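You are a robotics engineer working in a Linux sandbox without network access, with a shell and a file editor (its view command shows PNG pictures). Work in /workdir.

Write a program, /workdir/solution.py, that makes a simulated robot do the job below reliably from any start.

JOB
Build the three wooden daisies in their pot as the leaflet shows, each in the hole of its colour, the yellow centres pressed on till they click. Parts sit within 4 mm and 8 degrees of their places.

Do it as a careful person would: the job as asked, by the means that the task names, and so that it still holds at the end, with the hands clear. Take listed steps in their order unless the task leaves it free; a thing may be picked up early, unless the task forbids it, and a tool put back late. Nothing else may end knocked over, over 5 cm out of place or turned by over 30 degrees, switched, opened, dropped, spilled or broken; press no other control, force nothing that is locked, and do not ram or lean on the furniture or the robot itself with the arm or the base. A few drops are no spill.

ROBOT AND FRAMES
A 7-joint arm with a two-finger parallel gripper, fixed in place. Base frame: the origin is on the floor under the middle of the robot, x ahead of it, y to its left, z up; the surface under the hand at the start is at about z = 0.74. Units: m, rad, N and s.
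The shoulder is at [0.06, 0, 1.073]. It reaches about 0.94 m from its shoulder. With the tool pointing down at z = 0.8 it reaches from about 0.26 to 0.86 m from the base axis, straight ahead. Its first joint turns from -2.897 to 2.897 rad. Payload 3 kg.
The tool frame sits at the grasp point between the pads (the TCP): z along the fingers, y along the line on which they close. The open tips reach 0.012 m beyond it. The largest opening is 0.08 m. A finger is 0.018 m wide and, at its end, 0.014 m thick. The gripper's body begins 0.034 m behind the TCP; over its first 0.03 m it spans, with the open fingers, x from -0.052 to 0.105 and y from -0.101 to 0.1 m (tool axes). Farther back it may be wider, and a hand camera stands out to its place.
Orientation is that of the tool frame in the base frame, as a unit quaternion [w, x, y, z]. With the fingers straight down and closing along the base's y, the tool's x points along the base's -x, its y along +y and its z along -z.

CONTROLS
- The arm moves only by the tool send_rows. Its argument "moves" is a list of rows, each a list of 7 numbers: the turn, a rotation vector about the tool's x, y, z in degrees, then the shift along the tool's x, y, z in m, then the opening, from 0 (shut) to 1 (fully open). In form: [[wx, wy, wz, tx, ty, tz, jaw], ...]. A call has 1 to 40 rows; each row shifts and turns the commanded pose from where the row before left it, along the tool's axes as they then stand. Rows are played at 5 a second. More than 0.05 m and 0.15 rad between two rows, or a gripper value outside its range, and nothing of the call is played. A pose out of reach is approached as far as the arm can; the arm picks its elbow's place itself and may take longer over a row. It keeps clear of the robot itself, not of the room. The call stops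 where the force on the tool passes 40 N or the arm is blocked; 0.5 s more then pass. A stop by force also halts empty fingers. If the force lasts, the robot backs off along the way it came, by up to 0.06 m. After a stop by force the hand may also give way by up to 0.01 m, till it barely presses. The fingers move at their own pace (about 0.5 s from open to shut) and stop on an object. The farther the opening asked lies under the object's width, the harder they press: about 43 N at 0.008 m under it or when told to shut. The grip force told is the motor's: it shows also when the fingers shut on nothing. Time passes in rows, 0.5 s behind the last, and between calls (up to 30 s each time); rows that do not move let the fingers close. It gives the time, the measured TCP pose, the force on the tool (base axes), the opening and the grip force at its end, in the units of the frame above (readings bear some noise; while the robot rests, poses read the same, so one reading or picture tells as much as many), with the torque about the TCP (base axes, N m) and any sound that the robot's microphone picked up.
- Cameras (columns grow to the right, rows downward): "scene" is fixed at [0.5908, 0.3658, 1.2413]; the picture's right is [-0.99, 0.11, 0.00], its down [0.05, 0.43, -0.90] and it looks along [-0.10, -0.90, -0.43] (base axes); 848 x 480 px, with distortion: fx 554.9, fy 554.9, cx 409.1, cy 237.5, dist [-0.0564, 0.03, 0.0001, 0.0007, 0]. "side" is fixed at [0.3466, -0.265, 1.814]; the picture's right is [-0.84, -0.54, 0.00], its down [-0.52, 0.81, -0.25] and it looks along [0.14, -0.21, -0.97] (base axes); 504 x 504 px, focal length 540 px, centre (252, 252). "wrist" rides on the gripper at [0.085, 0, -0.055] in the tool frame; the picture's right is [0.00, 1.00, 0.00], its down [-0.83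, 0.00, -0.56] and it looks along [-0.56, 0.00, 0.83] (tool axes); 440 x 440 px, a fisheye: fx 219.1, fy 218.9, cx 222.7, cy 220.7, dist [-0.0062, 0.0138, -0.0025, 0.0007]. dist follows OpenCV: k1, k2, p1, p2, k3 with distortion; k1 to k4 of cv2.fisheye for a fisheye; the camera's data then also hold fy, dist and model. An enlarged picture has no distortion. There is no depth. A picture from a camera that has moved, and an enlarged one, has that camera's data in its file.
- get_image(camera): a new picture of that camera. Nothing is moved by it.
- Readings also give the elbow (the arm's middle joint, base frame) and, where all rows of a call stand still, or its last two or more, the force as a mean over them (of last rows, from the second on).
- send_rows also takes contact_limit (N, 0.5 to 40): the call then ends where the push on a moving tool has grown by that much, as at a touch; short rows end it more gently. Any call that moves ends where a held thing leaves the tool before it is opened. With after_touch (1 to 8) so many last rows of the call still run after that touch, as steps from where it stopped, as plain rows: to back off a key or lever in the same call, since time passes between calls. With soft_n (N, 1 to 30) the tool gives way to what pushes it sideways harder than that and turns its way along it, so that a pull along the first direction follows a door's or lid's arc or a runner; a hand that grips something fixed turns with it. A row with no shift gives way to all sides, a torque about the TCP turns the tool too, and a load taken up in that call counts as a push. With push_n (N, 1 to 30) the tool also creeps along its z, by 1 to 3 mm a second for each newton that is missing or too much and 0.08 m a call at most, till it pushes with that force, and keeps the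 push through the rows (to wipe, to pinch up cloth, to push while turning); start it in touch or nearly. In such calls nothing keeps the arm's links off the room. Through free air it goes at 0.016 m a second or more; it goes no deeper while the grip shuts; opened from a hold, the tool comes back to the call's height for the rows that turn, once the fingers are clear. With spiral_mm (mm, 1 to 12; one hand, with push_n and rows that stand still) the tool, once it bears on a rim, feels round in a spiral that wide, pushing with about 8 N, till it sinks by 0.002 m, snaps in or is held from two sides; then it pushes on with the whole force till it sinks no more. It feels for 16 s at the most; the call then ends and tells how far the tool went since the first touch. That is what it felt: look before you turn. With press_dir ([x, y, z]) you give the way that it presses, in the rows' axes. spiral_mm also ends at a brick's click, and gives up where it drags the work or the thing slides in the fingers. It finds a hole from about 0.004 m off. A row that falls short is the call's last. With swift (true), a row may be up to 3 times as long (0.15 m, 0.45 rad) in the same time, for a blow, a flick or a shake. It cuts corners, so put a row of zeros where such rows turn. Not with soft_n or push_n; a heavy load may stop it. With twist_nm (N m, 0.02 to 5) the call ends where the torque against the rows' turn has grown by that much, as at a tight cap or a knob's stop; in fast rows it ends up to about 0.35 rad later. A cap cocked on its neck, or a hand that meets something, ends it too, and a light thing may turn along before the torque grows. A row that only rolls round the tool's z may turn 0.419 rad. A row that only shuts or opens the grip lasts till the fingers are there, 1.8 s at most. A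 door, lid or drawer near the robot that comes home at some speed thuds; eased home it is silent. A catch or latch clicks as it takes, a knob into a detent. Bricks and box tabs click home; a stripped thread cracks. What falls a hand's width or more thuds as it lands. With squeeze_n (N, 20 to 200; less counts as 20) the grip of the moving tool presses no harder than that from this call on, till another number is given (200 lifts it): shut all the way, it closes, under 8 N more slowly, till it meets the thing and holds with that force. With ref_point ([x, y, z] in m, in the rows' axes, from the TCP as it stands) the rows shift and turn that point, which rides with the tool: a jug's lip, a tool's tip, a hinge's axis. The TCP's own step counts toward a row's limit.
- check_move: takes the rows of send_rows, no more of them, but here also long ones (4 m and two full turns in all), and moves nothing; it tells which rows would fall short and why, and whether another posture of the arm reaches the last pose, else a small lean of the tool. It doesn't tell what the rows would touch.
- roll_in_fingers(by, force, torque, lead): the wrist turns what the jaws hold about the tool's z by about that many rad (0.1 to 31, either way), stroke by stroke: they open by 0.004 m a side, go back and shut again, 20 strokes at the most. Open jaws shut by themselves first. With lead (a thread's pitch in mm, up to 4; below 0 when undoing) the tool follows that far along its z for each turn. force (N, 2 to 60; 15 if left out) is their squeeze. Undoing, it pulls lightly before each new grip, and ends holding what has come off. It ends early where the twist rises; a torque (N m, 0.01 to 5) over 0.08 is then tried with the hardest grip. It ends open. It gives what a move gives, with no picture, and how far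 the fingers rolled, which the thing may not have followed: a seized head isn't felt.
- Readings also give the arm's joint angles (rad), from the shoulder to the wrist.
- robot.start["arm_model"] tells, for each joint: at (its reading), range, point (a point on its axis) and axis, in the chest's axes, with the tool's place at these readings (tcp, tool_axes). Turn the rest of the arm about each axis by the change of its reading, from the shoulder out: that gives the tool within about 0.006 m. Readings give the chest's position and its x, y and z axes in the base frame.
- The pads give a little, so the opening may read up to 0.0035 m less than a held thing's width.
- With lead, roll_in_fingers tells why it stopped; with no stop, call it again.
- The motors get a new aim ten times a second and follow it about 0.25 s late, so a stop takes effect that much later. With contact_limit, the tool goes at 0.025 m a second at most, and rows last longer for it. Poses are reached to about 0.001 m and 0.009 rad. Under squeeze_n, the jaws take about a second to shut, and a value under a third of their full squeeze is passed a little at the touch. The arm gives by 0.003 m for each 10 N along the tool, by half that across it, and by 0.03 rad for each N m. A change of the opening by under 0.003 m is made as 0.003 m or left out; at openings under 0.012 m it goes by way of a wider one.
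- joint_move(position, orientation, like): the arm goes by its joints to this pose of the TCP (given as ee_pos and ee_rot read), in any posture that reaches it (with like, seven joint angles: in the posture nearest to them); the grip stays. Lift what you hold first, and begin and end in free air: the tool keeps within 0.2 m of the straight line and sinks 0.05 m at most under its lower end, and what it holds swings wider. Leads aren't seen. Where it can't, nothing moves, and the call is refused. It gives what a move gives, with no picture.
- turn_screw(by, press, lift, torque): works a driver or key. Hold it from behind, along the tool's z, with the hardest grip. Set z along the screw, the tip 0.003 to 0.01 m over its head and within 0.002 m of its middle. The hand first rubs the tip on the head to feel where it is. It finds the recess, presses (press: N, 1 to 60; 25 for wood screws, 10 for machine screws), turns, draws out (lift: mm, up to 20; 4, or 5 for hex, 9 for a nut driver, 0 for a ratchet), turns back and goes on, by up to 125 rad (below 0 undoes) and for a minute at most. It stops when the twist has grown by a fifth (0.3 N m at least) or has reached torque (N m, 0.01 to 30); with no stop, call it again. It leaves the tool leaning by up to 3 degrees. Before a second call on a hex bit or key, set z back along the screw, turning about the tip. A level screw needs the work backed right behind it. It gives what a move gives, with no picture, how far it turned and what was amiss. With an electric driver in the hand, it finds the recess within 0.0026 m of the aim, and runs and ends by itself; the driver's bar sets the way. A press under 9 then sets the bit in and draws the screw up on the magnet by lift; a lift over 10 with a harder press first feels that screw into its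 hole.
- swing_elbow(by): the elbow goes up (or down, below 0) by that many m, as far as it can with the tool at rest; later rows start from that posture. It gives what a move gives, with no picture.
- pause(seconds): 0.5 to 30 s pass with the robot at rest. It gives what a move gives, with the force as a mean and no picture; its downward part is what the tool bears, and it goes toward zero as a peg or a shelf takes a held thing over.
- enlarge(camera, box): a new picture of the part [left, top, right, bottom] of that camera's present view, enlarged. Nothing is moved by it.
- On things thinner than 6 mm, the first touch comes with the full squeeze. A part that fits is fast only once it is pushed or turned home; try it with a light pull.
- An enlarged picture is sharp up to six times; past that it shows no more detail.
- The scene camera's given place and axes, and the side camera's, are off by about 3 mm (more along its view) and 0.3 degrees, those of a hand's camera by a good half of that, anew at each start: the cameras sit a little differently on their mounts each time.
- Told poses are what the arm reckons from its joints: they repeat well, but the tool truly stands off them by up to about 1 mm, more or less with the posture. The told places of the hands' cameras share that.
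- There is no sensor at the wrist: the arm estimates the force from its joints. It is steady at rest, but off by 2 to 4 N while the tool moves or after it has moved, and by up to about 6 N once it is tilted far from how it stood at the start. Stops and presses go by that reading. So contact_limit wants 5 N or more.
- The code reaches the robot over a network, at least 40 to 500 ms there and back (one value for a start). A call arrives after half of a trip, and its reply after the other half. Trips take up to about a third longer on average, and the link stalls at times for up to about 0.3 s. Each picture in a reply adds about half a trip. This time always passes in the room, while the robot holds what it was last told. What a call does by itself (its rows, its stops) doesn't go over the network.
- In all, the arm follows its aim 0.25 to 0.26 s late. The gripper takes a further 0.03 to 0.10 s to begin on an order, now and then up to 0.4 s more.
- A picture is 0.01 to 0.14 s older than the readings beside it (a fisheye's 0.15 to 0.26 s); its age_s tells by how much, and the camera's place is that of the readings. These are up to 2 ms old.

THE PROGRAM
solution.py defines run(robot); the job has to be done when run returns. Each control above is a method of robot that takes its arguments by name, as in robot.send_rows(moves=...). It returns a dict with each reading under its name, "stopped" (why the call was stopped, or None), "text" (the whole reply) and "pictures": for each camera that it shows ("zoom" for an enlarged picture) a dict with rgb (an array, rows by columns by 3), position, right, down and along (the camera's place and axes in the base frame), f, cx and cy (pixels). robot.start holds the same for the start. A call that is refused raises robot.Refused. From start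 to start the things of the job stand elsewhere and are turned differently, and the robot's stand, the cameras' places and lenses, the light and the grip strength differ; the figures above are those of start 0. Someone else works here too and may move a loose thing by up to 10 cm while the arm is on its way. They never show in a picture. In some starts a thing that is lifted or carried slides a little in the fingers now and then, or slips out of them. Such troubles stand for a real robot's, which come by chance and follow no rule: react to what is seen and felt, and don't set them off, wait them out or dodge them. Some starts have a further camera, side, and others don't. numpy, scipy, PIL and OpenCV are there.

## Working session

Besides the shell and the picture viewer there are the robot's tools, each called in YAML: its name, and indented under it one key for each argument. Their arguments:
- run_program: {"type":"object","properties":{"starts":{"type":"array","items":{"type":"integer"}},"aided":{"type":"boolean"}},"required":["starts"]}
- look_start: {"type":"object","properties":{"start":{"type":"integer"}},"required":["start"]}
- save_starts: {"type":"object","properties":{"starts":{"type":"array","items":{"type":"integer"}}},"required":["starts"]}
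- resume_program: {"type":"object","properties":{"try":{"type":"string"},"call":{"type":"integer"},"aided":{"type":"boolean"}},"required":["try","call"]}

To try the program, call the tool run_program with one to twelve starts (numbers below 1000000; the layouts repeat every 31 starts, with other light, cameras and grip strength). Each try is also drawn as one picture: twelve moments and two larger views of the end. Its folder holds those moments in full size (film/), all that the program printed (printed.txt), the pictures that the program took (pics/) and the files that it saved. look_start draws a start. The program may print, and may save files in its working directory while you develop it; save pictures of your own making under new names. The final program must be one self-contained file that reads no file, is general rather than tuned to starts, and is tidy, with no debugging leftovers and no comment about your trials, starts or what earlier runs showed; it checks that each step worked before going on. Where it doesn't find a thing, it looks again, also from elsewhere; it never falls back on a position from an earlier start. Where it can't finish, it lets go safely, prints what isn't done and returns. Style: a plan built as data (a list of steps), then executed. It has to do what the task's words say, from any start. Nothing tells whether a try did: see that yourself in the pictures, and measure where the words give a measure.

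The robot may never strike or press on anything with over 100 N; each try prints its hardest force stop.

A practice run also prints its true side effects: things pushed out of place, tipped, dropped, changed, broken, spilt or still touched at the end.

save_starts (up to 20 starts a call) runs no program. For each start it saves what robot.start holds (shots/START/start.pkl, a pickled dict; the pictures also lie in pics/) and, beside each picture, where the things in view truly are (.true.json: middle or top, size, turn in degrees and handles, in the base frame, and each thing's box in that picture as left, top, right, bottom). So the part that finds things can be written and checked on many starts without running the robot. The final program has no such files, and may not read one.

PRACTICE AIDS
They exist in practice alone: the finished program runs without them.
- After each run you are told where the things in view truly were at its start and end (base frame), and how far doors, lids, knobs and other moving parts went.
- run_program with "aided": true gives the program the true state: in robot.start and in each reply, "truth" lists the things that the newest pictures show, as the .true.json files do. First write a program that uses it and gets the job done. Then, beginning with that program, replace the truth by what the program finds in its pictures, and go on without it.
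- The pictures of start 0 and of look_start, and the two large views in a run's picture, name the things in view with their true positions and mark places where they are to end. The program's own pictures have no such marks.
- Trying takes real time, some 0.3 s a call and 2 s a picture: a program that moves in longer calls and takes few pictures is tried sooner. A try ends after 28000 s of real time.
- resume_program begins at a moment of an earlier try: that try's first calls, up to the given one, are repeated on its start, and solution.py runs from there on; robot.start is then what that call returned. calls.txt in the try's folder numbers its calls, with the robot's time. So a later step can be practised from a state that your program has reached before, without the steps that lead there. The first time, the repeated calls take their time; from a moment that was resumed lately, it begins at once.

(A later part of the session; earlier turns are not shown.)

run_program:
  starts: [76,77,78,79,80,81]
  aided: true

```text
start 76: the program ran to its end; ended at 1553 s after 997 calls; force stops 0; side effects: none; picture: runs/028_start76/film.png
truly, at the start (base frame, m): short stem middle [0.75, 0.22, 0.804], turned -90.0 degrees; leaf sleeve middle [0.767, 0.063, 0.762], turned -34.0 degrees; large blue bloom middle [0.756, -0.054, 0.756], turned -50.0 degrees; medium stem middle [0.75, 0.29, 0.818], turned -90.0 degrees; leaf sleeve middle [0.655, 0.279, 0.762], turned 178.0 degrees; large pink bloom middle [0.817, -0.199, 0.756], turned -12.0 degrees; small white bloom middle [0.635, -0.09, 0.759], turned -90.0 degrees; long stem middle [0.75, 0.36, 0.833], turned -90.0 degrees; leaf sleeve middle [0.812, 0.408, 0.762], turned -147.0 degrees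; large white bloom middle [0.625, -0.301, 0.756], turned 126.0 degrees; small pink bloom middle [0.635, -0.175, 0.759], turned -90.0 degrees; daisy centre middle [0.5, -0.04, 0.756], turned 158.0 degrees; daisy centre middle [0.498, 0.309, 0.756], turned 87.0 degrees; daisy centre middle [0.551, 0.365, 0.756], turned 115.0 degrees; daisy pot middle [0.63, 0.07, 0.777], turned -90.0 degrees; daisy work board middle [0.65, 0.07, 0.756], turned -90.0 degrees
truly, at the end (base frame, m): short stem middle [0.61, 0.035, 0.832], turned -180.0 degrees; leaf sleeve middle [0.67, 0.07, 0.818], turned 30.0 degrees; large blue bloom middle [0.611, 0.035, 0.867], turned -90.0 degrees; medium stem middle [0.61, 0.105, 0.846], turned -119.0 degrees; leaf sleeve middle [0.61, 0.035, 0.818], turned 90.0 degrees; large pink bloom middle [0.61, 0.105, 0.887], turned -18.0 degrees; small white bloom middle [0.61, 0.105, 0.898], turned -45.0 degrees; long stem middle [0.67, 0.07, 0.861], turned 22.0 degrees; leaf sleeve middle [0.61, 0.105, 0.818], turned 150.0 degrees; large white bloom middle [0.669, 0.071, 0.917], turned 126.0 degrees; small pink bloom middle [0.67, 0.071, 0.928], turned -135.0 degrees; daisy centre middle [0.572, 0.023, 0.756], turned 72.0 degrees; daisy centre middle [0.61, 0.035, 0.882], turned -171.0 degrees; daisy centre middle [0.61, 0.105, 0.91], turned 78.0 degrees; daisy pot middle [0.63, 0.07, 0.777], turned -90.0 degrees; daisy work board middle [0.65, 0.07, 0.756], turned -90.0 degrees
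SABOTAGE drop white stem [0.64 0.24 0.91]
mount the white stem of the white daisy: the arm stopped on its way: the held thing left the tool
SABOTAGE drop leaf sleeve [0.57 0.07 0.94]
mount the leaf sleeve of the blue daisy: the arm stopped on its way: the held thing left the tool
SABOTAGE drop leaf sleeve [0.75 0.04 0.87]
mount the leaf sleeve of the white daisy: the arm stopped on its way: the held thing left the tool
SABOTAGE drop large blue bloom [ 0.71 -0.06  0.81]
mount the large blue bloom of the blue daisy: the arm stopped on its way: the held thing left the tool
SABOTAGE drop large white bloom [ 0.63 -0.21  0.79]
mount the large white bloom of the white daisy: the arm stopped on its way: the held thing left the tool
SABOTAGE drop small white bloom [ 0.64 -0.09  0.83]
mount the small white bloom of the pink daisy: the arm stopped on its way: the held thing left the tool
SABOTAGE drop small pink bloom [ 0.63 -0.06  0.89]
mount the small pink bloom of the white daisy: the arm stopped on its way: the held thing left the tool
SABOTAGE drop yellow centre [0.59 0.15 0.93]
mount the yellow centre of the blue daisy: the arm stopped on its way: the held thing left the tool
SABOTAGE drop yellow centre [0.58 0.03 0.92]
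mount the yellow centre of the pink daisy: the arm stopped on its way: the held thing left the tool
shove yellow centre 36
shove yellow centre 6
shove yellow centre 5
shove yellow centre 0
mount the yellow centre of the white daisy: no yellow centre can be reached
shove yellow centre 0
mount the yellow centre of the white daisy: no yellow centre can be reached
shove yellow centre 0
mount the yellow centre of the white daisy: no yellow centre can be reached
shove yellow centre 0
mount the yellow centre of the white daisy: no yellow centre can be reached
shove yellow centre 0
mount the yellow centre of the white daisy: no yellow centre can be reached
shove yellow centre 0
mount the yellow centre of the white daisy: no yellow centre can be reached
shove yellow centre 0
mount the yellow centre of the white daisy: no yellow centre can be reached
shove yellow centre 0
mount the yellow centre of the white daisy: no yellow centre can be reached
Not done: mount the yellow centre of the white daisy; press the yellow centre of the white daisy; align the leaf sleeve of the blue daisy; align the leaf sleeve of the pink daisy; align the leaf sleeve of the white daisy; inspect; withdraw

start 77: the program ran to its end; ended at 138 s after 108 calls; force stops 0; side effects: none; picture: runs/028_start77/film.png
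truly, at the start (base frame, m): short stem middle [0.8, 0.07, 0.804], turned -90.0 degrees; leaf sleeve middle [0.678, 0.105, 0.762], turned 102.0 degrees; large blue bloom middle [0.821, -0.048, 0.756], turned 7.0 degrees; medium stem middle [0.8, 0.14, 0.818], turned -90.0 degrees; leaf sleeve middle [0.754, 0.028, 0.762], turned 108.0 degrees; large pink bloom middle [0.693, -0.397, 0.756], turned 104.0 degrees; small white bloom middle [0.685, -0.24, 0.759], turned -90.0 degrees; long stem middle [0.8, 0.21, 0.833], turned -90.0 degrees; leaf sleeve middle [0.734, 0.254, 0.762], turned -178.0 degrees; large white bloom middle [0.842, -0.414, 0.756], turned -20.0 degrees; small pink bloom middle [0.685, -0.325, 0.759], turned -90.0 degrees; daisy centre middle [0.59, 0.07, 0.756], turned -90.0 degrees; daisy centre middle [0.548, 0.194, 0.756], turned -145.0 degrees; daisy centre middle [0.604, 0.202, 0.756], turned 14.0 degrees; daisy pot middle [0.68, -0.08, 0.777], turned -90.0 degrees; daisy work board middle [0.7, -0.08, 0.756], turned -90.0 degrees
truly, at the end (base frame, m): short stem middle [0.703, -0.116, 0.809], turned 90.0 degrees; leaf sleeve middle [0.678, 0.105, 0.762], turned 102.0 degrees; large blue bloom middle [0.575, -0.221, 0.756], turned 60.0 degrees; medium stem middle [0.8, 0.14, 0.818], turned -90.0 degrees; leaf sleeve middle [0.754, 0.028, 0.762], turned 108.0 degrees; large pink bloom middle [0.693, -0.397, 0.756], turned 104.0 degrees; small white bloom middle [0.685, -0.24, 0.759], turned -90.0 degrees; long stem middle [0.8, 0.21, 0.833], turned -90.0 degrees; leaf sleeve middle [0.734, 0.254, 0.762], turned -178.0 degrees; large white bloom middle [0.842, -0.414, 0.756], turned -20.0 degrees; small pink bloom middle [0.685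, -0.325, 0.759], turned -90.0 degrees; daisy centre middle [0.59, 0.07, 0.756], turned -90.0 degrees; daisy centre middle [0.548, 0.194, 0.756], turned -145.0 degrees; daisy centre middle [0.604, 0.202, 0.756], turned 14.0 degrees; daisy pot middle [0.68, -0.08, 0.777], turned -90.0 degrees; daisy work board middle [0.7, -0.08, 0.756], turned -90.0 degrees
SABOTAGE drop blue stem [0.68 0.06 0.86]
mount the blue stem of the blue daisy: the arm stopped on its way: the held thing left the tool
mount the blue stem of the blue daisy: the blue stem does not show in the fingers
mount the blue stem of the blue daisy: the blue stem does not show in the fingers
mount the blue stem of the blue daisy: the blue stem does not show in the fingers
mount the blue stem of the blue daisy: the blue stem has slid in the fingers
mount the blue stem of the blue daisy: there is no free spot for the blue stem
mount the blue stem of the blue daisy: there is no free spot for the blue stem
mount the blue stem of the blue daisy: there is no free spot for the blue stem
put away: there is no free spot for the blue stem
put away: there is no free spot for the blue stem
Not done: mount the blue stem of the blue daisy; mount the pink stem of the pink daisy; mount the white stem of the white daisy; mount the leaf sleeve of the blue daisy; align the leaf sleeve of the blue daisy; mount the leaf sleeve of the pink daisy; align the leaf sleeve of the pink daisy; mount the leaf sleeve of the white daisy; align the leaf sleeve of the white daisy; mount the large blue bloom of the blue daisy; mount the large pink bloom of the pink daisy; mount the large white bloom of the white daisy; mount the small white bloom of the pink daisy; mount the small pink bloom of the white daisy; mount the yellow centre of the blue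 daisy; press the yellow centre of the blue daisy; mount the yellow centre of the pink daisy; press the yellow centre of the pink daisy; mount the yellow centre of the white daisy; press the yellow centre of the white daisy; align the leaf sleeve of the blue daisy; align the leaf sleeve of the pink daisy; align the leaf sleeve of the white daisy; inspect; withdraw

start 78: the program ran to its end; ended at 1429 s after 966 calls; force stops 0; side effects: none; picture: runs/028_start78/film.png
truly, at the start (base frame, m): short stem middle [0.8, 0.17, 0.804], turned -90.0 degrees; leaf sleeve middle [0.746, 0.155, 0.762], turned 140.0 degrees; large blue bloom middle [0.8, -0.093, 0.756], turned 45.0 degrees; medium stem middle [0.8, 0.24, 0.818], turned -90.0 degrees; leaf sleeve middle [0.69, 0.24, 0.762], turned 0.0 degrees; large pink bloom middle [0.869, -0.252, 0.756], turned 115.0 degrees; small white bloom middle [0.685, -0.14, 0.759], turned -90.0 degrees; long stem middle [0.8, 0.31, 0.833], turned -90.0 degrees; leaf sleeve middle [0.857, 0.355, 0.762], turned 143.0 degrees; large white bloom middle [0.663, -0.312, 0.756], turned 47.0 degrees; small pink bloom middle [0.685, -0.225, 0.759], turned -90.0 degrees; daisy centre middle [0.59, 0.17, 0.756], turned -90.0 degrees; daisy centre middle [0.61, 0.264, 0.756], turned 75.0 degrees; daisy centre middle [0.556, 0.294, 0.756], turned -25.0 degrees
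truly, at the end (base frame, m): short stem middle [0.66, -0.015, 0.832], turned -162.0 degrees; leaf sleeve middle [0.759, 0.144, 0.763], turned 179.0 degrees; large blue bloom middle [0.8, -0.093, 0.756], turned 45.0 degrees; medium stem middle [0.66, 0.055, 0.846], turned -180.0 degrees; leaf sleeve middle [0.66, -0.015, 0.818], turned 90.0 degrees; large pink bloom middle [0.869, -0.252, 0.756], turned 115.0 degrees; small white bloom middle [0.685, -0.14, 0.759], turned -90.0 degrees; long stem middle [0.72, 0.023, 0.861], turned 165.0 degrees; leaf sleeve middle [0.66, 0.055, 0.818], turned 151.0 degrees; large white bloom middle [0.663, -0.312, 0.756], turned 47.0 degrees; small pink bloom middle [0.685, -0.225, 0.759], turned -90.0 degrees; daisy centre middle [0.59, 0.17, 0.756], turned -90.0 degrees; daisy centre middle [0.61, 0.264, 0.756], turned 75.0 degrees; daisy centre middle [0.556, 0.294, 0.756], turned -25.0 degrees; daisy pot middle [0.68, 0.02, 0.777], turned -90.0 degrees; daisy work board middle [0.7, 0.02, 0.756], turned -90.0 degrees
truly, parts that move: light switch rocker turns from -7 (shut) to 7 (open) degrees: 7 at the start, 7 to 7 on the way, 7 at the end
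SABOTAGE drop blue stem [0.74 0.17 0.86]
mount the blue stem of the blue daisy: the arm stopped on its way: the held thing left the tool
SABOTAGE drop leaf sleeve [0.68 0.2  0.84]
mount the leaf sleeve of the blue daisy: the arm stopped on its way: the held thing left the tool
mount the leaf sleeve of the pink daisy: the leaf sleeve is not where it was
mount the leaf sleeve of the white daisy: no leaf sleeve can be found
mount the leaf sleeve of the white daisy: no leaf sleeve can be found
mount the leaf sleeve of the white daisy: no leaf sleeve can be found
mount the leaf sleeve of the white daisy: no leaf sleeve can be found
SABOTAGE drop leaf sleeve [0.71 0.16 0.88]
mount the leaf sleeve of the white daisy: the arm stopped on its way: the held thing left the tool
mount the leaf sleeve of the white daisy: no leaf sleeve can be found
mount the leaf sleeve of the white daisy: no leaf sleeve can be found
mount the leaf sleeve of the white daisy: no leaf sleeve can be found
Not done: mount the leaf sleeve of the white daisy; align the leaf sleeve of the white daisy; mount the large blue bloom of the blue daisy; mount the large pink bloom of the pink daisy; mount the large white bloom of the white daisy; mount the small white bloom of the pink daisy; mount the small pink bloom of the white daisy; mount the yellow centre of the blue daisy; press the yellow centre of the blue daisy; mount the yellow centre of the pink daisy; press the yellow centre of the pink daisy; mount the yellow centre of the white daisy; press the yellow centre of the white daisy; align the leaf sleeve of the blue daisy; align the leaf sleeve of the pink daisy; align the leaf sleeve of the white daisy; inspect; withdraw

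start 79: the program ran to its end; ended at 1973 s after 1166 calls; force stops 0; side effects: none; picture: runs/028_start79/film.png
truly, at the start (base frame, m): short stem middle [0.75, 0.22, 0.804], turned -90.0 degrees; leaf sleeve middle [0.747, 0.177, 0.762], turned 167.0 degrees; large blue bloom middle [0.756, 0.091, 0.756], turned 158.0 degrees; medium stem middle [0.75, 0.29, 0.818], turned -90.0 degrees; leaf sleeve middle [0.64, 0.29, 0.762], turned 0.0 degrees; large pink bloom middle [0.636, -0.308, 0.756], turned -139.0 degrees; small white bloom middle [0.635, -0.09, 0.759], turned -90.0 degrees; long stem middle [0.75, 0.36, 0.833], turned -90.0 degrees; leaf sleeve middle [0.674, 0.326, 0.762], turned -165.0 degrees; large white bloom middle [0.763, -0.27, 0.756], turned 141.0 degrees; small pink bloom middle [0.635, -0.175, 0.759], turned -90.0 degrees; daisy centre middle [0.54, 0.22, 0.756], turned -90.0 degrees; daisy centre middle [0.559, 0.321, 0.756], turned 168.0 degrees; daisy centre middle [0.423, 0.281, 0.747], turned -92.0 degrees; daisy pot middle [0.63, 0.07, 0.777], turned -90.0 degrees; daisy work board middle [0.65, 0.07, 0.756], turned -90.0 degrees
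truly, at the end (base frame, m): short stem middle [0.61, 0.035, 0.832], turned 75.0 degrees; leaf sleeve middle [0.61, 0.105, 0.818], turned 149.0 degrees; large blue bloom middle [0.61, 0.035, 0.867], turned 126.0 degrees; medium stem middle [0.61, 0.105, 0.846], turned -165.0 degrees; leaf sleeve middle [0.61, 0.035, 0.818], turned 92.0 degrees; large pink bloom middle [0.61, 0.105, 0.887], turned -87.0 degrees; small white bloom middle [0.264, 0.09, 0.757], turned -169.0 degrees; long stem middle [0.67, 0.07, 0.861], turned -60.0 degrees; leaf sleeve middle [0.67, 0.07, 0.818], turned -149.0 degrees; large white bloom middle [0.67, 0.07, 0.917], turned -162.0 degrees; small pink bloom middle [0.635, -0.175, 0.759], turned -90.0 degrees; daisy centre middle [0.54, 0.22, 0.756], turned -90.0 degrees; daisy centre middle [0.559, 0.321, 0.756], turned 168.0 degrees; daisy centre middle [0.423, 0.281, 0.747], turned -92.0 degrees; daisy pot middle [0.63, 0.07, 0.777], turned -90.0 degrees; daisy work board middle [0.65, 0.07, 0.756], turned -90.0 degrees
truly, parts that move: light switch rocker turns from -7 (shut) to 7 (open) degrees: 7 at the start, 7 to 7 on the way, 7 at the end
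SABOTAGE drop blue stem [0.64 0.21 0.86]
mount the blue stem of the blue daisy: the arm stopped on its way: the held thing left the tool
shove blue stem 23
shove blue stem 20
shove blue stem 19
shove blue stem 40
mount the blue stem of the blue daisy: no grasp of the blue stem will do
shove blue stem 4
SABOTAGE drop leaf sleeve [0.6  0.15 0.94]
mount the leaf sleeve of the blue daisy: the arm stopped on its way: the held thing left the tool
SABOTAGE drop leaf sleeve [0.74 0.18 0.81]
mount the leaf sleeve of the pink daisy: the arm stopped on its way: the held thing left the tool
SABOTAGE drop leaf sleeve [0.65 0.12 0.94]
mount the leaf sleeve of the white daisy: the arm stopped on its way: the held thing left the tool
SABOTAGE drop large pink bloom [ 0.59 -0.06  0.86]
mount the large pink bloom of the pink daisy: the arm stopped on its way: the held thing left the tool
SABOTAGE drop small white bloom [0.65 0.11 0.97]
mount the small white bloom of the pink daisy: the arm stopped on its way: the held thing left the tool
mount the small white bloom of the pink daisy: no small white bloom can be found
mount the small white bloom of the pink daisy: no small white bloom can be found
mount the small white bloom of the pink daisy: no small white bloom can be found
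mount the small white bloom of the pink daisy: no small white bloom can be found
mount the small white bloom of the pink daisy: no small white bloom can be found
mount the small white bloom of the pink daisy: no small white bloom can be found
mount the small white bloom of the pink daisy: no small white bloom can be found
Not done: mount the small white bloom of the pink daisy; mount the small pink bloom of the white daisy; mount the yellow centre of the blue daisy; press the yellow centre of the blue daisy; mount the yellow centre of the pink daisy; press the yellow centre of the pink daisy; mount the yellow centre of the white daisy; press the yellow centre of the white daisy; align the leaf sleeve of the blue daisy; align the leaf sleeve of the pink daisy; align the leaf sleeve of the white daisy; inspect; withdraw

start 80: the program ran to its end; ended at 751 s after 498 calls; force stops 0; side effects: none; picture: runs/028_start80/film.png
truly, at the start (base frame, m): short stem middle [0.58, -0.481, 0.804], turned -135.0 degrees; leaf sleeve middle [0.459, -0.598, 0.762], turned -6.0 degrees; large blue bloom middle [0.518, -0.471, 0.756], turned 121.0 degrees; medium stem middle [0.629, -0.431, 0.818], turned -135.0 degrees; leaf sleeve middle [0.643, -0.49, 0.762], turned 30.0 degrees; large pink bloom middle [0.156, -0.744, 0.756], turned 162.0 degrees; small white bloom middle [0.279, -0.619, 0.759], turned -135.0 degrees; long stem middle [0.679, -0.382, 0.833], turned -135.0 degrees; leaf sleeve middle [0.673, -0.243, 0.762], turned -82.0 degrees; large white bloom middle [0.339, -0.836, 0.748], turned -152.0 degrees; small pink bloom middle [0.219, -0.679, 0.759], turned -135.0 degrees; daisy centre middle [0.431, -0.332, 0.756], turned -135.0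 degrees; daisy centre middle [0.425, -0.193, 0.749], turned -129.0 degrees; daisy centre middle [0.551, -0.238, 0.756], turned -67.0 degrees; daisy pot middle [0.389, -0.502, 0.777], turned -135.0 degrees; daisy work board middle [0.403, -0.516, 0.756], turned -135.0 degrees
truly, at the end (base frame, m): short stem middle [0.35, -0.512, 0.832], turned -165.0 degrees; leaf sleeve middle [0.418, -0.53, 0.818], turned -14.0 degrees; large blue bloom middle [0.35, -0.512, 0.867], turned 117.0 degrees; medium stem middle [0.399, -0.463, 0.846], turned -76.0 degrees; leaf sleeve middle [0.399, -0.463, 0.818], turned -75.0 degrees; large pink bloom middle [0.399, -0.463, 0.887], turned 117.0 degrees; small white bloom middle [0.279, -0.619, 0.759], turned -135.0 degrees; long stem middle [0.418, -0.53, 0.861], turned -118.0 degrees; leaf sleeve middle [0.35, -0.512, 0.818], turned -136.0 degrees; large white bloom middle [0.339, -0.836, 0.748], turned -153.0 degrees; small pink bloom middle [0.219, -0.679, 0.759], turned -135.0 degrees; daisy centre middle [0.431, -0.332, 0.756], turned -135.0 degrees; daisy centre middle [0.425, -0.193, 0.749], turned -129.0 degrees; daisy centre middle [0.551, -0.238, 0.756], turned -67.0 degrees; daisy pot middle [0.389, -0.502, 0.777], turned -135.0 degrees; daisy work board middle [0.403, -0.516, 0.756], turned -135.0 degrees
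SABOTAGE drop pink stem [ 0.59 -0.42  0.88]
mount the pink stem of the pink daisy: the arm stopped on its way: the held thing left the tool
SABOTAGE drop white stem [ 0.64 -0.38  0.91]
mount the white stem of the white daisy: the arm stopped on its way: the held thing left the tool
SABOTAGE drop leaf sleeve [ 0.5  -0.4   0.81]
mount the leaf sleeve of the pink daisy: the arm stopped on its way: the held thing left the tool
mount the leaf sleeve of the pink daisy: the leaf sleeve does not show in the fingers
mount the leaf sleeve of the pink daisy: the leaf sleeve has slid in the fingers
mount the leaf sleeve of the pink daisy: the leaf sleeve has slid in the fingers
mount the leaf sleeve of the pink daisy: the leaf sleeve has to be taken another way
SABOTAGE drop large blue bloom [ 0.47 -0.39  0.82]
mount the large blue bloom of the blue daisy: the arm stopped on its way: the held thing left the tool
shove large white bloom 0
mount the large white bloom of the white daisy: no large white bloom can be reached
shove large white bloom 0
mount the large white bloom of the white daisy: no large white bloom can be reached
shove large white bloom 0
mount the large white bloom of the white daisy: no large white bloom can be reached
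shove large white bloom 0
mount the large white bloom of the white daisy: no large white bloom can be reached
shove large white bloom 0
mount the large white bloom of the white daisy: no large white bloom can be reached
shove large white bloom 0
mount the large white bloom of the white daisy: no large white bloom can be reached
shove large white bloom 0
mount the large white bloom of the white daisy: no large white bloom can be reached
shove large white bloom 0
mount the large white bloom of the white daisy: no large white bloom can be reached
Not done: mount the large white bloom of the white daisy; mount the small white bloom of the pink daisy; mount the small pink bloom of the white daisy; mount the yellow centre of the blue daisy; press the yellow centre of the blue daisy; mount the yellow centre of the pink daisy; press the yellow centre of the pink daisy; mount the yellow centre of the white daisy; press the yellow centre of the white daisy; align the leaf sleeve of the blue daisy; align the leaf sleeve of the pink daisy; align the leaf sleeve of the white daisy; inspect; withdraw

start 81: the program ran to its end; ended at 948 s after 621 calls; force stops 0; side effects: none; picture: runs/028_start81/film.png
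truly, at the start (base frame, m): short stem middle [0.8, 0.22, 0.804], turned -90.0 degrees; leaf sleeve middle [0.689, 0.191, 0.762], turned -89.0 degrees; large blue bloom middle [0.816, -0.144, 0.756], turned 162.0 degrees; medium stem middle [0.8, 0.29, 0.818], turned -90.0 degrees; leaf sleeve middle [0.734, 0.254, 0.762], turned -73.0 degrees; large pink bloom middle [0.854, -0.225, 0.756], turned 168.0 degrees; small white bloom middle [0.685, -0.09, 0.759], turned -90.0 degrees; long stem middle [0.8, 0.36, 0.833], turned -90.0 degrees; leaf sleeve middle [0.839, 0.425, 0.762], turned 32.0 degrees; large white bloom middle [0.792, -0.315, 0.756], turned -127.0 degrees; small pink bloom middle [0.685, -0.175, 0.759], turned -90.0 degrees; daisy centre middle [0.594, -0.032, 0.756], turned -179.0 degrees; daisy centre middle [0.484, 0.338, 0.747], turned 78.0 degrees; daisy centre middle [0.555, 0.34, 0.756], turned -83.0 degrees; daisy pot middle [0.68, 0.07, 0.777], turned -90.0 degrees; daisy work board middle [0.7, 0.07, 0.756], turned -90.0 degrees
truly, at the end (base frame, m): short stem middle [0.659, 0.036, 0.832], turned 180.0 degrees; leaf sleeve middle [0.66, 0.105, 0.818], turned -30.0 degrees; large blue bloom middle [0.687, -0.083, 0.77], turned 162.0 degrees; medium stem middle [0.66, 0.105, 0.846], turned -150.0 degrees; leaf sleeve middle [0.659, 0.036, 0.818], turned -87.0 degrees; large pink bloom middle [0.854, -0.225, 0.756], turned 168.0 degrees; small white bloom middle [0.685, -0.09, 0.759], turned -90.0 degrees; long stem middle [0.72, 0.071, 0.861], turned -90.0 degrees; leaf sleeve middle [0.72, 0.071, 0.818], turned 30.0 degrees; large white bloom middle [0.792, -0.315, 0.756], turned -127.0 degrees; small pink bloom middle [0.685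, -0.175, 0.759], turned -90.0 degrees; daisy centre middle [0.594, -0.032, 0.756], turned -179.0 degrees; daisy centre middle [0.484, 0.338, 0.747], turned 78.0 degrees; daisy centre middle [0.555, 0.34, 0.756], turned -83.0 degrees; daisy pot middle [0.68, 0.07, 0.777], turned -90.0 degrees; daisy work board middle [0.7, 0.07, 0.756], turned -90.0 degrees
SABOTAGE spin 14
SABOTAGE drop leaf sleeve [0.69 0.18 0.84]
mount the leaf sleeve of the pink daisy: the arm stopped on its way: the held thing left the tool
SABOTAGE drop leaf sleeve [0.72 0.33 0.8 ]
mount the leaf sleeve of the white daisy: the arm stopped on its way: the held thing left the tool
mount the leaf sleeve of the white daisy: the leaf sleeve is not where it was
SABOTAGE drop large blue bloom [ 0.69 -0.08  0.87]
mount the large blue bloom of the blue daisy: the arm stopped on its way: the held thing left the tool
mount the large blue bloom of the blue daisy: no large blue bloom can be found
mount the large blue bloom of the blue daisy: no large blue bloom can be found
mount the large blue bloom of the blue daisy: no large blue bloom can be found
mount the large blue bloom of the blue daisy: no large blue bloom can be found
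mount the large blue bloom of the blue daisy: no large blue bloom can be found
mount the large blue bloom of the blue daisy: no large blue bloom can be found
mount the large blue bloom of the blue daisy: no large blue bloom can be found
Not done: mount the large blue bloom of the blue daisy; mount the large pink bloom of the pink daisy; mount the large white bloom of the white daisy; mount the small white bloom of the pink daisy; mount the small pink bloom of the white daisy; mount the yellow centre of the blue daisy; press the yellow centre of the blue daisy; mount the yellow centre of the pink daisy; press the yellow centre of the pink daisy; mount the yellow centre of the white daisy; press the yellow centre of the white daisy; align the leaf sleeve of the blue daisy; align the leaf sleeve of the pink daisy; align the leaf sleeve of the white daisy; inspect; withdraw
```

```bash
cd /workdir && grep -n "large white" runs/028_start80/log.txt | cut -c1-260 | head -30; ls runs | grep -E "start(18|49|80)$"
```

```text
39:[   43 c49]   fit#20 refit large white bloom n=1 score 0.68 [ 338.7 -833.1  741.1] lean 11.3 spin 27.2 moved [-0.02  0.07  0.09] [ 0.05 -0.04 -0.03] err [ 0.68  1.89 -0.08] (true yaw -152.0 tilt 11)
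40:[   43 c49] identify white 1 at [272.16 178.2    8.  ] area 1820 len 52 -> large white bloom 0.6s
71:[   79 c59]  choices large white bloom [271.12 181.41  -0.48] 0 [] 5.7s
461:[  689 c420] === STEP mount the large white bloom of the white daisy
462:[  692 c420]  choices large white bloom [271.12 181.41  -0.48] 0 [] 2.2s
465:[  696 c423]   fit#118 refit large white bloom n=1 score 0.68 [ 338.8 -834.2  740.6] lean 11.1 spin 27.1 moved [ 0.05 -1.03 -0.48] [-0.16 -0.26 -0.03] err [ 0.7   0.87 -0.56] (true yaw -153.0 tilt 11)
466:[  703 c423]  shoves large white bloom [ 338.8 -834.2  740.6] lean 11.1 spin 27.1 0 [] 6.7s
468:[  706 c424] PRINT mount the large white bloom of the white daisy: no large white bloom can be reached
474:[  715 c433]   fit#119 refit large white bloom n=2 score 0.66 [ 338.9 -834.1  740.5] lean 11.0 spin 27.2 moved [-0.02  0.04  0.04] [ 0.04  0.   -0.01] err [ 0.82  0.93 -0.64] (true yaw -153.0 tilt 11)
475:[  715 c433] identify white 2 at [270.56 180.02   8.  ] area 1449 len 52 -> large white bloom 0.7s
477:[  718 c433]  choices large white bloom [271.71 182.19  -1.04] 0 [] 2.8s
480:[  721 c435]   fit#121 refit large white bloom n=1 score 0.67 [ 338.5 -834.3  740.6] lean 11.0 spin 27.1 moved [-0.36 -0.19  0.13] [ 0.06 -0.02 -0.01] err [ 0.46  0.73 -0.52] (true yaw -153.0 tilt 11)
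481:[  728 c435]  shoves large white bloom [ 338.5 -834.3  740.6] lean 11.0 spin 27.1 0 [] 6.7s
483:[  731 c436] PRINT mount the large white bloom of the white daisy: no large white bloom can be reached
489:[  738 c443]   fit#122 refit large white bloom n=2 score 0.67 [ 339.  -834.2  740.3] lean 11.0 spin 27.1 moved [0.   0.02 0.01] [ 0.04  0.03 -0.02] err [ 0.97  0.84 -0.78] (true yaw -153.0 tilt 11)
490:[  738 c443] identify white 2 at [270.44 179.96   8.  ] area 1503 len 52 -> large white bloom 0.7s
492:[  741 c443]  choices large white bloom [271.67 182.37  -1.18] 0 [] 2.2s
495:[  744 c445]   fit#124 refit large white bloom n=1 score 0.67 [ 338.7 -834.3  740.7] lean 11.0 spin 27.1 moved [-0.39 -0.08  0.35] [ 0.05 -0.02 -0.01] err [ 0.58  0.76 -0.43] (true yaw -153.0 tilt 11)
496:[  752 c445]  shoves large white bloom [ 338.7 -834.3  740.7] lean 11.0 spin 27.1 0 [] 8.3s
498:[  756 c446] PRINT mount the large white bloom of the white daisy: no large white bloom can be reached
504:[  764 c453]   fit#125 refit large white bloom n=2 score 0.67 [ 339.  -834.2  740.5] lean 11.0 spin 27.2 moved [0.02 0.04 0.02] [ 0.03  0.   -0.03] err [ 0.88  0.88 -0.64] (true yaw -153.0 tilt 11)
505:[  764 c453] identify white 2 at [270.3  179.96   8.  ] area 1474 len 53 -> large white bloom 1.0s
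507:[  766 c453]  choices large white bloom [271.7  182.27  -1.05] 0 [] 2.2s
510:[  769 c455]   fit#127 refit large white bloom n=1 score 0.68 [ 339.  -834.2  740.5] lean 11.0 spin 27.2 moved [ 0.07 -0.04 -0.03] [ 0.03  0.01 -0.01] err [ 0.96  0.84 -0.67] (true yaw -153.0 tilt 11)
511:[  776 c455]  shoves large white bloom [ 339.  -834.2  740.5] lean 11.0 spin 27.2 0 [] 6.5s
513:[  779 c456] PRINT mount the large white bloom of the white daisy: no large white bloom can be reached
519:[  788 c463]   fit#128 refit large white bloom n=2 score 0.67 [ 339.  -834.2  740.5] lean 11.0 spin 27.1 moved [0.01 0.02 0.  ] [ 0.02  0.   -0.04] err [ 0.89  0.88 -0.63] (true yaw -153.0 tilt 11)
520:[  788 c463] identify white 2 at [270.56 180.     8.  ] area 1503 len 53 -> large white bloom 0.5s
522:[  790 c463]  choices large white bloom [271.7  182.28  -1.04] 0 [] 2.1s
525:[  793 c465]   fit#130 refit large white bloom n=1 score 0.68 [ 338.7 -834.2  740.7] lean 11.0 spin 27.1 moved [-0.22 -0.06  0.17] [ 0.05 -0.    0.01] err [ 0.66  0.81 -0.47] (true yaw -153.0 tilt 11)
021_start18
028_start80
```

View /workdir/runs/028_start80/film.png

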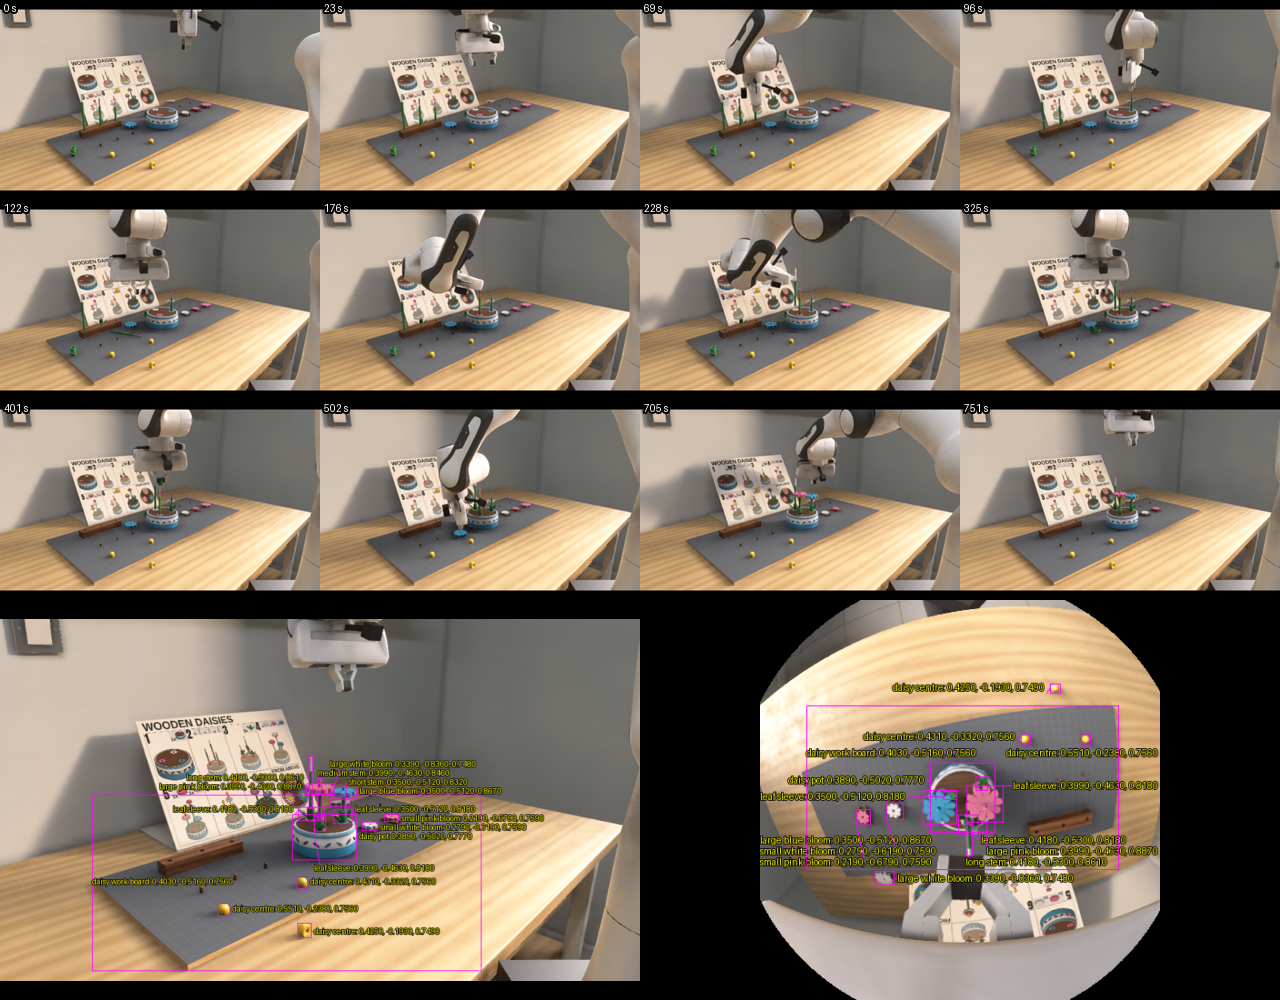

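```bash
cd /workdir && cat dev/p3_plan.py; cat dev/lib.py
```

```text
# ---------------------------------------------------------------- the arm and its room

AMPLE = 8 * MM
WRIST_RADIUS = 58 * MM
STRETCHED_ELBOW = 0.56


class Chain:
    """The arm's joints, from the robot's own description of them."""

    def __init__(self, start):
        model = start['arm_model']
        chest = pose(start['chest position'], rigid(start['chest axes']))
        self.at, self.limits = np.array(model['at']), np.array(model['range'])
        self.points = apply(chest, model['point'])
        self.axes = unit(np.array(model['axis']) @ chest[:3, :3].T)
        self.tool = chest @ pose(model['tcp'], rigid(model['tool_axes']))
        self.shoulder = self.points[1]
        self.limits[3, 0] = STRETCHED_ELBOW

    def lines(self, angles):
        """A point on each joint's axis, these axes, and the tool's pose."""
        T, points, axes = np.eye(4), [], []
        for point, axis, change in zip(self.points, self.axes, angles - self.at):
            R = turn(axis * change)
            T = T @ pose(point - R @ point, R)
            points.append(apply(T, point))
            axes.append(T[:3, :3] @ axis)
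        return np.array(points), np.array(axes), T @ self.tool

    def follow(self, angles, tool):
        """The joint angles nearest to the given ones that reach a pose, or None."""
        for _ in range(25):
            points, axes, T = self.lines(angles)
            miss = np.r_[tool[:3, 3] - T[:3, 3], T[:3, :3] @ turn_between(T, tool)]
            if np.abs(miss).max() < 0.5 * MM:
                return angles
            J = np.vstack([np.cross(axes, T[:3, 3] - points).T, axes.T])
            step = J.T @ np.linalg.solve(J @ J.T + 1e-5 * np.eye(6), miss)
            angles = angles + step * min(1, 0.25 / np.abs(step).max())
        return None

    def spare(self, angles):
        """How far each joint is from its nearer limit."""
        return np.minimum(angles - self.limits[:, 0], self.limits[:, 1] - angles)

    def posture(self, tool):
        """The joint angles at a pose when it is reached with the elbow up, or None."""
        azimuth = bearing(tool[:3, 3] - self.shoulder)
        middle = self.limits[6].mean()
        roll = middle + wrap(azimuth - heading_and_lean(tool)[0] - middle)
        return self.follow(np.array([azimuth, 0.5, 0, 1.8, 0, 0.85, roll]), tool)

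    def balls(self, angles):
        """Middles of balls that fill the wrist and the forearm."""
        points, axes, _ = self.lines(angles)
        wrist, side = points[5], axes[5]
        over_hand = wrist + np.cross(side, axes[6]) * (np.cross(side, axes[6]) @ (points[6] - wrist))
        return np.vstack([np.linspace(wrist + 0.01 * side, over_hand, 4),
                          np.linspace(wrist + 0.04 * side, wrist + 0.075 * side, 2),
                          np.linspace(wrist + 0.075 * side - 0.04 * axes[4], points[3], 8)])


def heading_and_lean(tool):
    """A tool's axes as a heading and, in that heading's frame, a rotation vector."""
    flipped = tool[:3, :3] @ tool_axes(0)
    heading = spin_of(flipped)
    return heading, Rotation.from_matrix(turn(-heading * UP) @ flipped).as_rotvec()


def outer_skin(pieces, spacing):
    points = np.vstack([piece.skin(spacing) for piece in pieces])
    return points[np.min([piece.distance(points) for piece in pieces], 0) > -0.1 * MM]


PALM_SKIN = outer_skin(PALM, 7 * MM)
FINGER_SKINS = {side: outer_skin(pieces, 4 * MM) for side, pieces in FINGERS.items()}


def hand_skin(opening, load=()):
    """Points on the hand and on its load in the tool's frame, and the gap that each wants."""
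    fingers = [skin + [0, side * opening / 2, 0] for side, skin in FINGER_SKINS.items()]
    points = np.vstack([PALM_SKIN, *fingers, np.reshape(load, (-1, 3))])
    return points, np.where(np.arange(len(points)) < len(PALM_SKIN), 3.5 * MM, 1.0 * MM)


class Room:
    """The things that the robot has to keep clear of, as (Convex, pose) pairs."""

    def __init__(self, solids):
        self.solids = [(piece, inverse(T)) for piece, T in solids]
        corners = [apply(T, piece.corners) for piece, T in solids]
        self.low = np.array([c.min(0) for c in corners])
        self.high = np.array([c.max(0) for c in corners])

    def gaps(self, points, wanted, ample=AMPLE):
        """For each solid, the room left between it and the points, up to an ample one."""
        gaps = np.full(len(self.solids), ample)
        wanted = np.broadcast_to(wanted, len(points))
        low, high = self.low - wanted.max() - ample, self.high + wanted.max() + ample
        for i in np.flatnonzero(((low < points.max(0)) & (high > points.min(0))).all(1)):
            near = ((points > low[i]) & (points < high[i])).all(1)
            if near.any():
                piece, back = self.solids[i]
                gaps[i] = min(ample, (piece.distance(apply(back, points[near])) - wanted[near]).min())
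        return gaps

    def robot_gaps(self, chain, angles, tool, skin):
        return np.minimum(self.gaps(apply(tool, skin[0]), skin[1]),
                          self.gaps(chain.balls(angles), WRIST_RADIUS + 4 * MM))


def awkwardness(chain, room, tool, opening, rise):
    """A cost for coming straight down to a pose from so high over it; None if that can't be done."""
    points, wanted = hand_skin(opening)
    gaps = AMPLE
    for height in np.linspace(0, rise, int(rise / (15 * MM)) + 2):
        gaps = np.minimum(gaps, room.gaps(apply(tool, points) + height * UP, wanted))
        if gaps.min() < 0:
            return None
    low = chain.posture(tool)
    high = None if low is None else chain.follow(low, shifted(tool, rise * UP))
    if high is None or np.abs(high - low).max() > 0.6:
        return None
    spare = np.minimum(chain.spare(low), chain.spare(high))
    arm_gaps = room.gaps(chain.balls(low), WRIST_RADIUS + 12 * MM, 3 * AMPLE)
    if spare.min() < 0.04 or spare[6] < 0.15 or arm_gaps.min() < 0:
        return None
    return (np.sum((1 - gaps / AMPLE) ** 2) + np.sum((1 - arm_gaps / (3 * AMPLE)) ** 2)
            + 1.5 * np.sum(np.maximum(1 - spare / 0.35, 0) ** 2)
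            + 1.5 * max(1 - low[5] / 0.4, 0) ** 2 + 0.2 * low[4] ** 2 + 0.3 * (1 - spare[6] / np.pi) ** 2)


# ---------------------------------------------------------------- paths

def straight(start, by, stride):
    count = int(np.ceil(np.linalg.norm(by) / stride - 1e-6))
    return [shifted(start, by * (k + 1) / count) for k in range(count)]


def crossing(start, goal, swing, righted):
    """Poses 1 cm and 3 degrees apart from one to another, on which the heading changes by swing.

    If righted, the tool points straight down half way.
    """
    (heading, lean), (_, last_lean) = heading_and_lean(start), heading_and_lean(goal)
    leaning = (2 * max(np.linalg.norm(lean), np.linalg.norm(last_lean)) if righted
               else np.linalg.norm(last_lean - lean))
    way = goal[:3, 3] - start[:3, 3]
    count = int(max(np.linalg.norm(way) / 0.01, np.hypot(swing, leaning) / (2.7 * DEG))) + 1
    poses = []
    for t in np.linspace(0, 1, count + 1):
        shares = (max(1 - 2 * t, 0), max(2 * t - 1, 0)) if righted else (1 - t, t)
        axes = turn((heading + t * swing) * UP) @ turn(shares[0] * lean + shares[1] * last_lean)
        poses.append(pose(start[:3, 3] + t * way, axes @ tool_axes(0)))
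    return poses


def clear_heights(room, poses, skin, low):
    """Heights at which the poses pass over what is in their way; if low, no higher than need be."""
    heights = np.array([T[2, 3] for T in poses])
    if low:
        heights[1:-1] = heights.min()
    lifts, needed = np.arange(0, 0.3, 0.012), np.zeros(len(poses))
    for k, T in enumerate(poses):
        points = apply(T, skin[0]) + (heights[k] - T[2, 3]) * UP
        lift = next((z for z in lifts if room.gaps(points + z * UP, skin[1]).min() >= AMPLE), 0.3)
        needed[k] = heights[k] + lift if lift else 0.0
    heights = np.maximum(heights, maximum_filter1d(needed, 7))
    heights = np.minimum(np.maximum.accumulate(heights), np.maximum.accumulate(heights[::-1])[::-1])
    index = np.arange(len(poses))
    return (heights - 0.01 * np.abs(index[:, None] - index)).max(1)


def route(chain, room, angles, start, goal, skin, low):
    """A clear way to a goal as three legs (up, across, down), or None."""
    swing = wrap(heading_and_lean(goal)[0] - heading_and_lean(start)[0])
    sweep = wrap(bearing(goal[:3, 3] - chain.shoulder) - bearing(start[:3, 3] - chain.shoulder))
    roll = angles[6] + angles[4] * np.cos(angles[5]) + sweep - chain.limits[6].mean()
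    swings = sorted((swing, swing - np.sign(swing) * 2 * np.pi), key=lambda s: abs(roll - s))
    at_start = np.minimum(room.robot_gaps(chain, angles, start, skin) - 1 * MM, -0.5 * MM)
    least_spare = np.minimum(chain.spare(angles) - 0.02, 0)

    def passes(legs):
        posture = angles
        for leg, least in zip(legs, (at_start, 0.9 * AMPLE, -0.5 * MM)):
            for T in leg:
                before, posture = posture, chain.follow(posture, T)
                if (posture is None or np.abs(posture - before).max() > 0.3
                        or (chain.spare(posture) < least_spare).any()
                        or (room.robot_gaps(chain, posture, T, skin) < least).any()):
                    return False
        return True

    for swing in (s for s in swings if abs(roll - s) < np.pi + 0.5):
        ways = [crossing(start, goal, swing, righted) for righted in (False, True)]
        profiles = [clear_heights(room, poses, skin, low) for poses in ways]
        for extra in (0, 0.02, 0.04, 0.07, 0.1, 0.14, 0.19, 0.24, 0.3):
            for poses, heights in zip(ways, profiles):
                heights = np.maximum(heights, min(start[2, 3], goal[2, 3]) + extra)
                across = [shifted(T, (z - T[2, 3]) * UP) for T, z in zip(poses, heights)]
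                legs = (straight(start, across[0][:3, 3] - start[:3, 3], 0.008), across[1:],
                        straight(across[-1], goal[:3, 3] - across[-1][:3, 3], 0.008))
                if passes(legs):
                    return legs
    return None


def way_out(room, start, skin):
    """The shortest level way from a pose to one with nothing overhead; it begins with that pose."""
    for reach, angle in [(0, 0), *itertools.product((0.015, 0.03, 0.045), range(0, 360, 30))]:
        way = [start] + straight(start, reach * level(angle * DEG), 5 * MM)
        if all(room.gaps(apply(T, skin[0]), skin[1]).min() > 0
               for T in way[1:] + straight(way[-1], 0.15 * UP, 0.01)):
            return way
    return [start]


# ---------------------------------------------------------------- grasps

STEEPEST_LEAN = 47 * DEG
PAD_OFFSETS = np.array(list(itertools.product(range(-10, 11), np.arange(-14, 6, 0.5)))) * MM


@dataclass(eq=False)
class Grasp:
    grip: Grip
    hold: np.ndarray    # the part's pose in the tool's frame
    tilt: float         # of the tool against the part's axis
    opening: float      # of the fingers as they come down
    cost: float


def pad_place(kind, grip, axes, up, headroom, opening):
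    """Where the TCP goes in a part's frame for these tool axes, and how well the pads hold.

    up: the vertical in the part's frame;  headroom: the height of its origin over the floor.
    Unless the tool comes from the side of the foot, the pads stay over that, to stand it up.
    """
    heights = np.arange(grip.span[0] + 0.5 * MM, grip.span[1], MM)
    flat = axes[:, [0, 2]]
    pads = grip.middle + PAD_OFFSETS @ flat.T
    drop = PAD_HALF * np.abs(flat.T @ UP).sum()
    fall = PAD_HALF * np.abs(flat.T @ up).sum() + (opening / 2 + 15 * MM) * abs(axes[:, 1] @ up)
    free = pads @ up + headroom - fall > grip.gap
    if axes[2, 2] < 0.3:
        free &= pads[:, 2] - drop > 0.7 * grip.gap
    corners = kind.corners @ axes
    beside = corners[(np.abs(corners[:, 1]) > grip.width / 2 + 0.1 * MM)
                     & (np.abs(corners[:, 1]) < opening / 2 + 17 * MM)]
    x, z = ((beside[:, None, [0, 2]] - pads @ flat)[..., k] for k in (0, 1))
    free &= ~((np.abs(x) < PAD_HALF + 1.5 * MM) & (z < PAD_HALF + 1.5 * MM)).any(0)
    x, z = ((kind.height * UP - pads) @ flat).T
    free &= (z > -33.5 * MM) | (np.abs(x) > 30 * MM)
    pads, offsets = pads[free], PAD_OFFSETS[free]
    if not free.any():
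        return None, 0.0
    lengths = []
    for line in grip.lines:
        touch = np.outer(heights, UP) + line * np.cross(axes[:, 1], UP)
        inside = PAD_HALF - np.abs((touch @ flat)[:, None] - pads @ flat).max(2)
        lengths.append(ramp(inside, 0.7 * MM, 1.4 * MM).sum(0))
    length = np.min(lengths, 0)
    best = (length - np.linalg.norm(offsets * [0.35, 0.15], axis=1) / MM).argmax()
    return pads[best] - PAD_Z * axes[:, 2], length[best] * MM


def grasps(part, scene):
    """The ways to take a part where it lies, the best first."""
    kind, T, floor = part.kind, part.pose, scene.floor(part.middle())
    found, tilts = [], np.arange(-180, 180, 7.5) * DEG
    for grip in kind.grips:
        for spin, extra, tilt in itertools.product(kind.spins(), grip.spins, tilts):
            axes = tool_axes(spin + extra, tilt)
            world = T[:3, :3] @ axes
            if world[2, 2] > -np.cos(STEEPEST_LEAN) or abs(world[2, 1]) > np.sin(14 * DEG):
                continue
            for play, pinch in ((5 * MM, 0), (2.8 * MM, 0.6)):
                opening = grip.width + 2 * play
                place, length = pad_place(kind, grip, axes, T[2, :3], T[2, 3] - floor, opening)
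                if length > 2.5 * MM:
                    cost = (grip.cost + pinch + 4 * max(1 - length / (7 * MM), 0)
                            + 1.5 * (1 + world[2, 2]) + (world[2, 1] / 0.2) ** 2
                            + (len(grip.spins) > 1) * extra ** 2)
                    found.append(Grasp(grip, inverse(pose(place, axes)), tilt, opening, cost))
    return sorted(found, key=lambda grasp: grasp.cost)
"""offline helpers: exec the program parts, load pictures and replay logged fits"""
import glob,json,pickle,sys,time,os
_src=''.join(open(f).read() for f in sorted(glob.glob('/workdir/dev/p[0-9]*.py')))
exec(compile(_src,'sol','exec'),globals())
exec(open('/workdir/dev/vis.py').read(),globals())
exec(open('/workdir/dev/reg.py').read(),globals())
def picture(run,n,cam='zoom'):
    # n = the dbg call number (as in log.txt and calls.txt)
    calls=[int(l.split()[0]) for l in open(f'{run}/calls.txt') if l.split()[-1] in('enlarge','get_image')]
    files=sorted((f for f in os.listdir(f'{run}/pics') if f.endswith('.png') and not f.startswith('000_')),key=lambda f:int(f.split('_')[0]))
    f=f'{run}/pics/'+files[calls.index(n)]
    p=json.load(open(f[:-3]+'json')); p['rgb']=cv2.imread(f)[:,:,::-1]; return p
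def load_fit(run,n):
    class U(pickle.Unpickler):
        def persistent_load(s,k):
            if k[0]=='obj': return REG[k[1]]
            _,num,cam,camera,tool,hand,bal=k
            v=View(picture(run,num,cam),camera,tool,0.0,bal); v.hand=hand; return v
    return U(open(f'{run}/fits/{n:03d}.pkl','rb')).load()
def load_builder(run,call=None):
    calls=sorted(int(f[:-4]) for f in os.listdir(f'{run}/states'))
    d=pickle.load(open(f'{run}/states/{max(c for c in calls if call is None or c<=call)}.pkl','rb'))
    b=Builder.__new__(Builder); b.hand=Hand.__new__(Hand); b.hand.__dict__.update(d['hand']); b.hand.robot=None
    b.hand.chain=Chain.__new__(Chain); b.hand.chain.__dict__.update(d['chain']); b.hand.lens=dict(d['lens'],rgb=np.zeros((440,440,3),np.uint8))
    b.scene=Scene(**d['scene'],parts=[Part(KINDS[n],T,da) for n,T,da in d['parts']]); b.load=b.grip=b.hold=b.last_seen=None
    return b
def pt(T):
    h,l=heading_and_lean(T); return f"{np.round(T[:3,3]*1000,1)} head {h/DEG:.0f} tilt {-l[1]/DEG:.0f} roll {l[0]/DEG:.0f}"
def load_ident(run,n):
    d=load_fit(run,n); sc=Scene(**d['scene'],parts=[Part(KINDS[a],T,da) for a,T,da in d['parts']])
    return [Patch(**s) for s in d['sightings']],sc,d['truth']
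```

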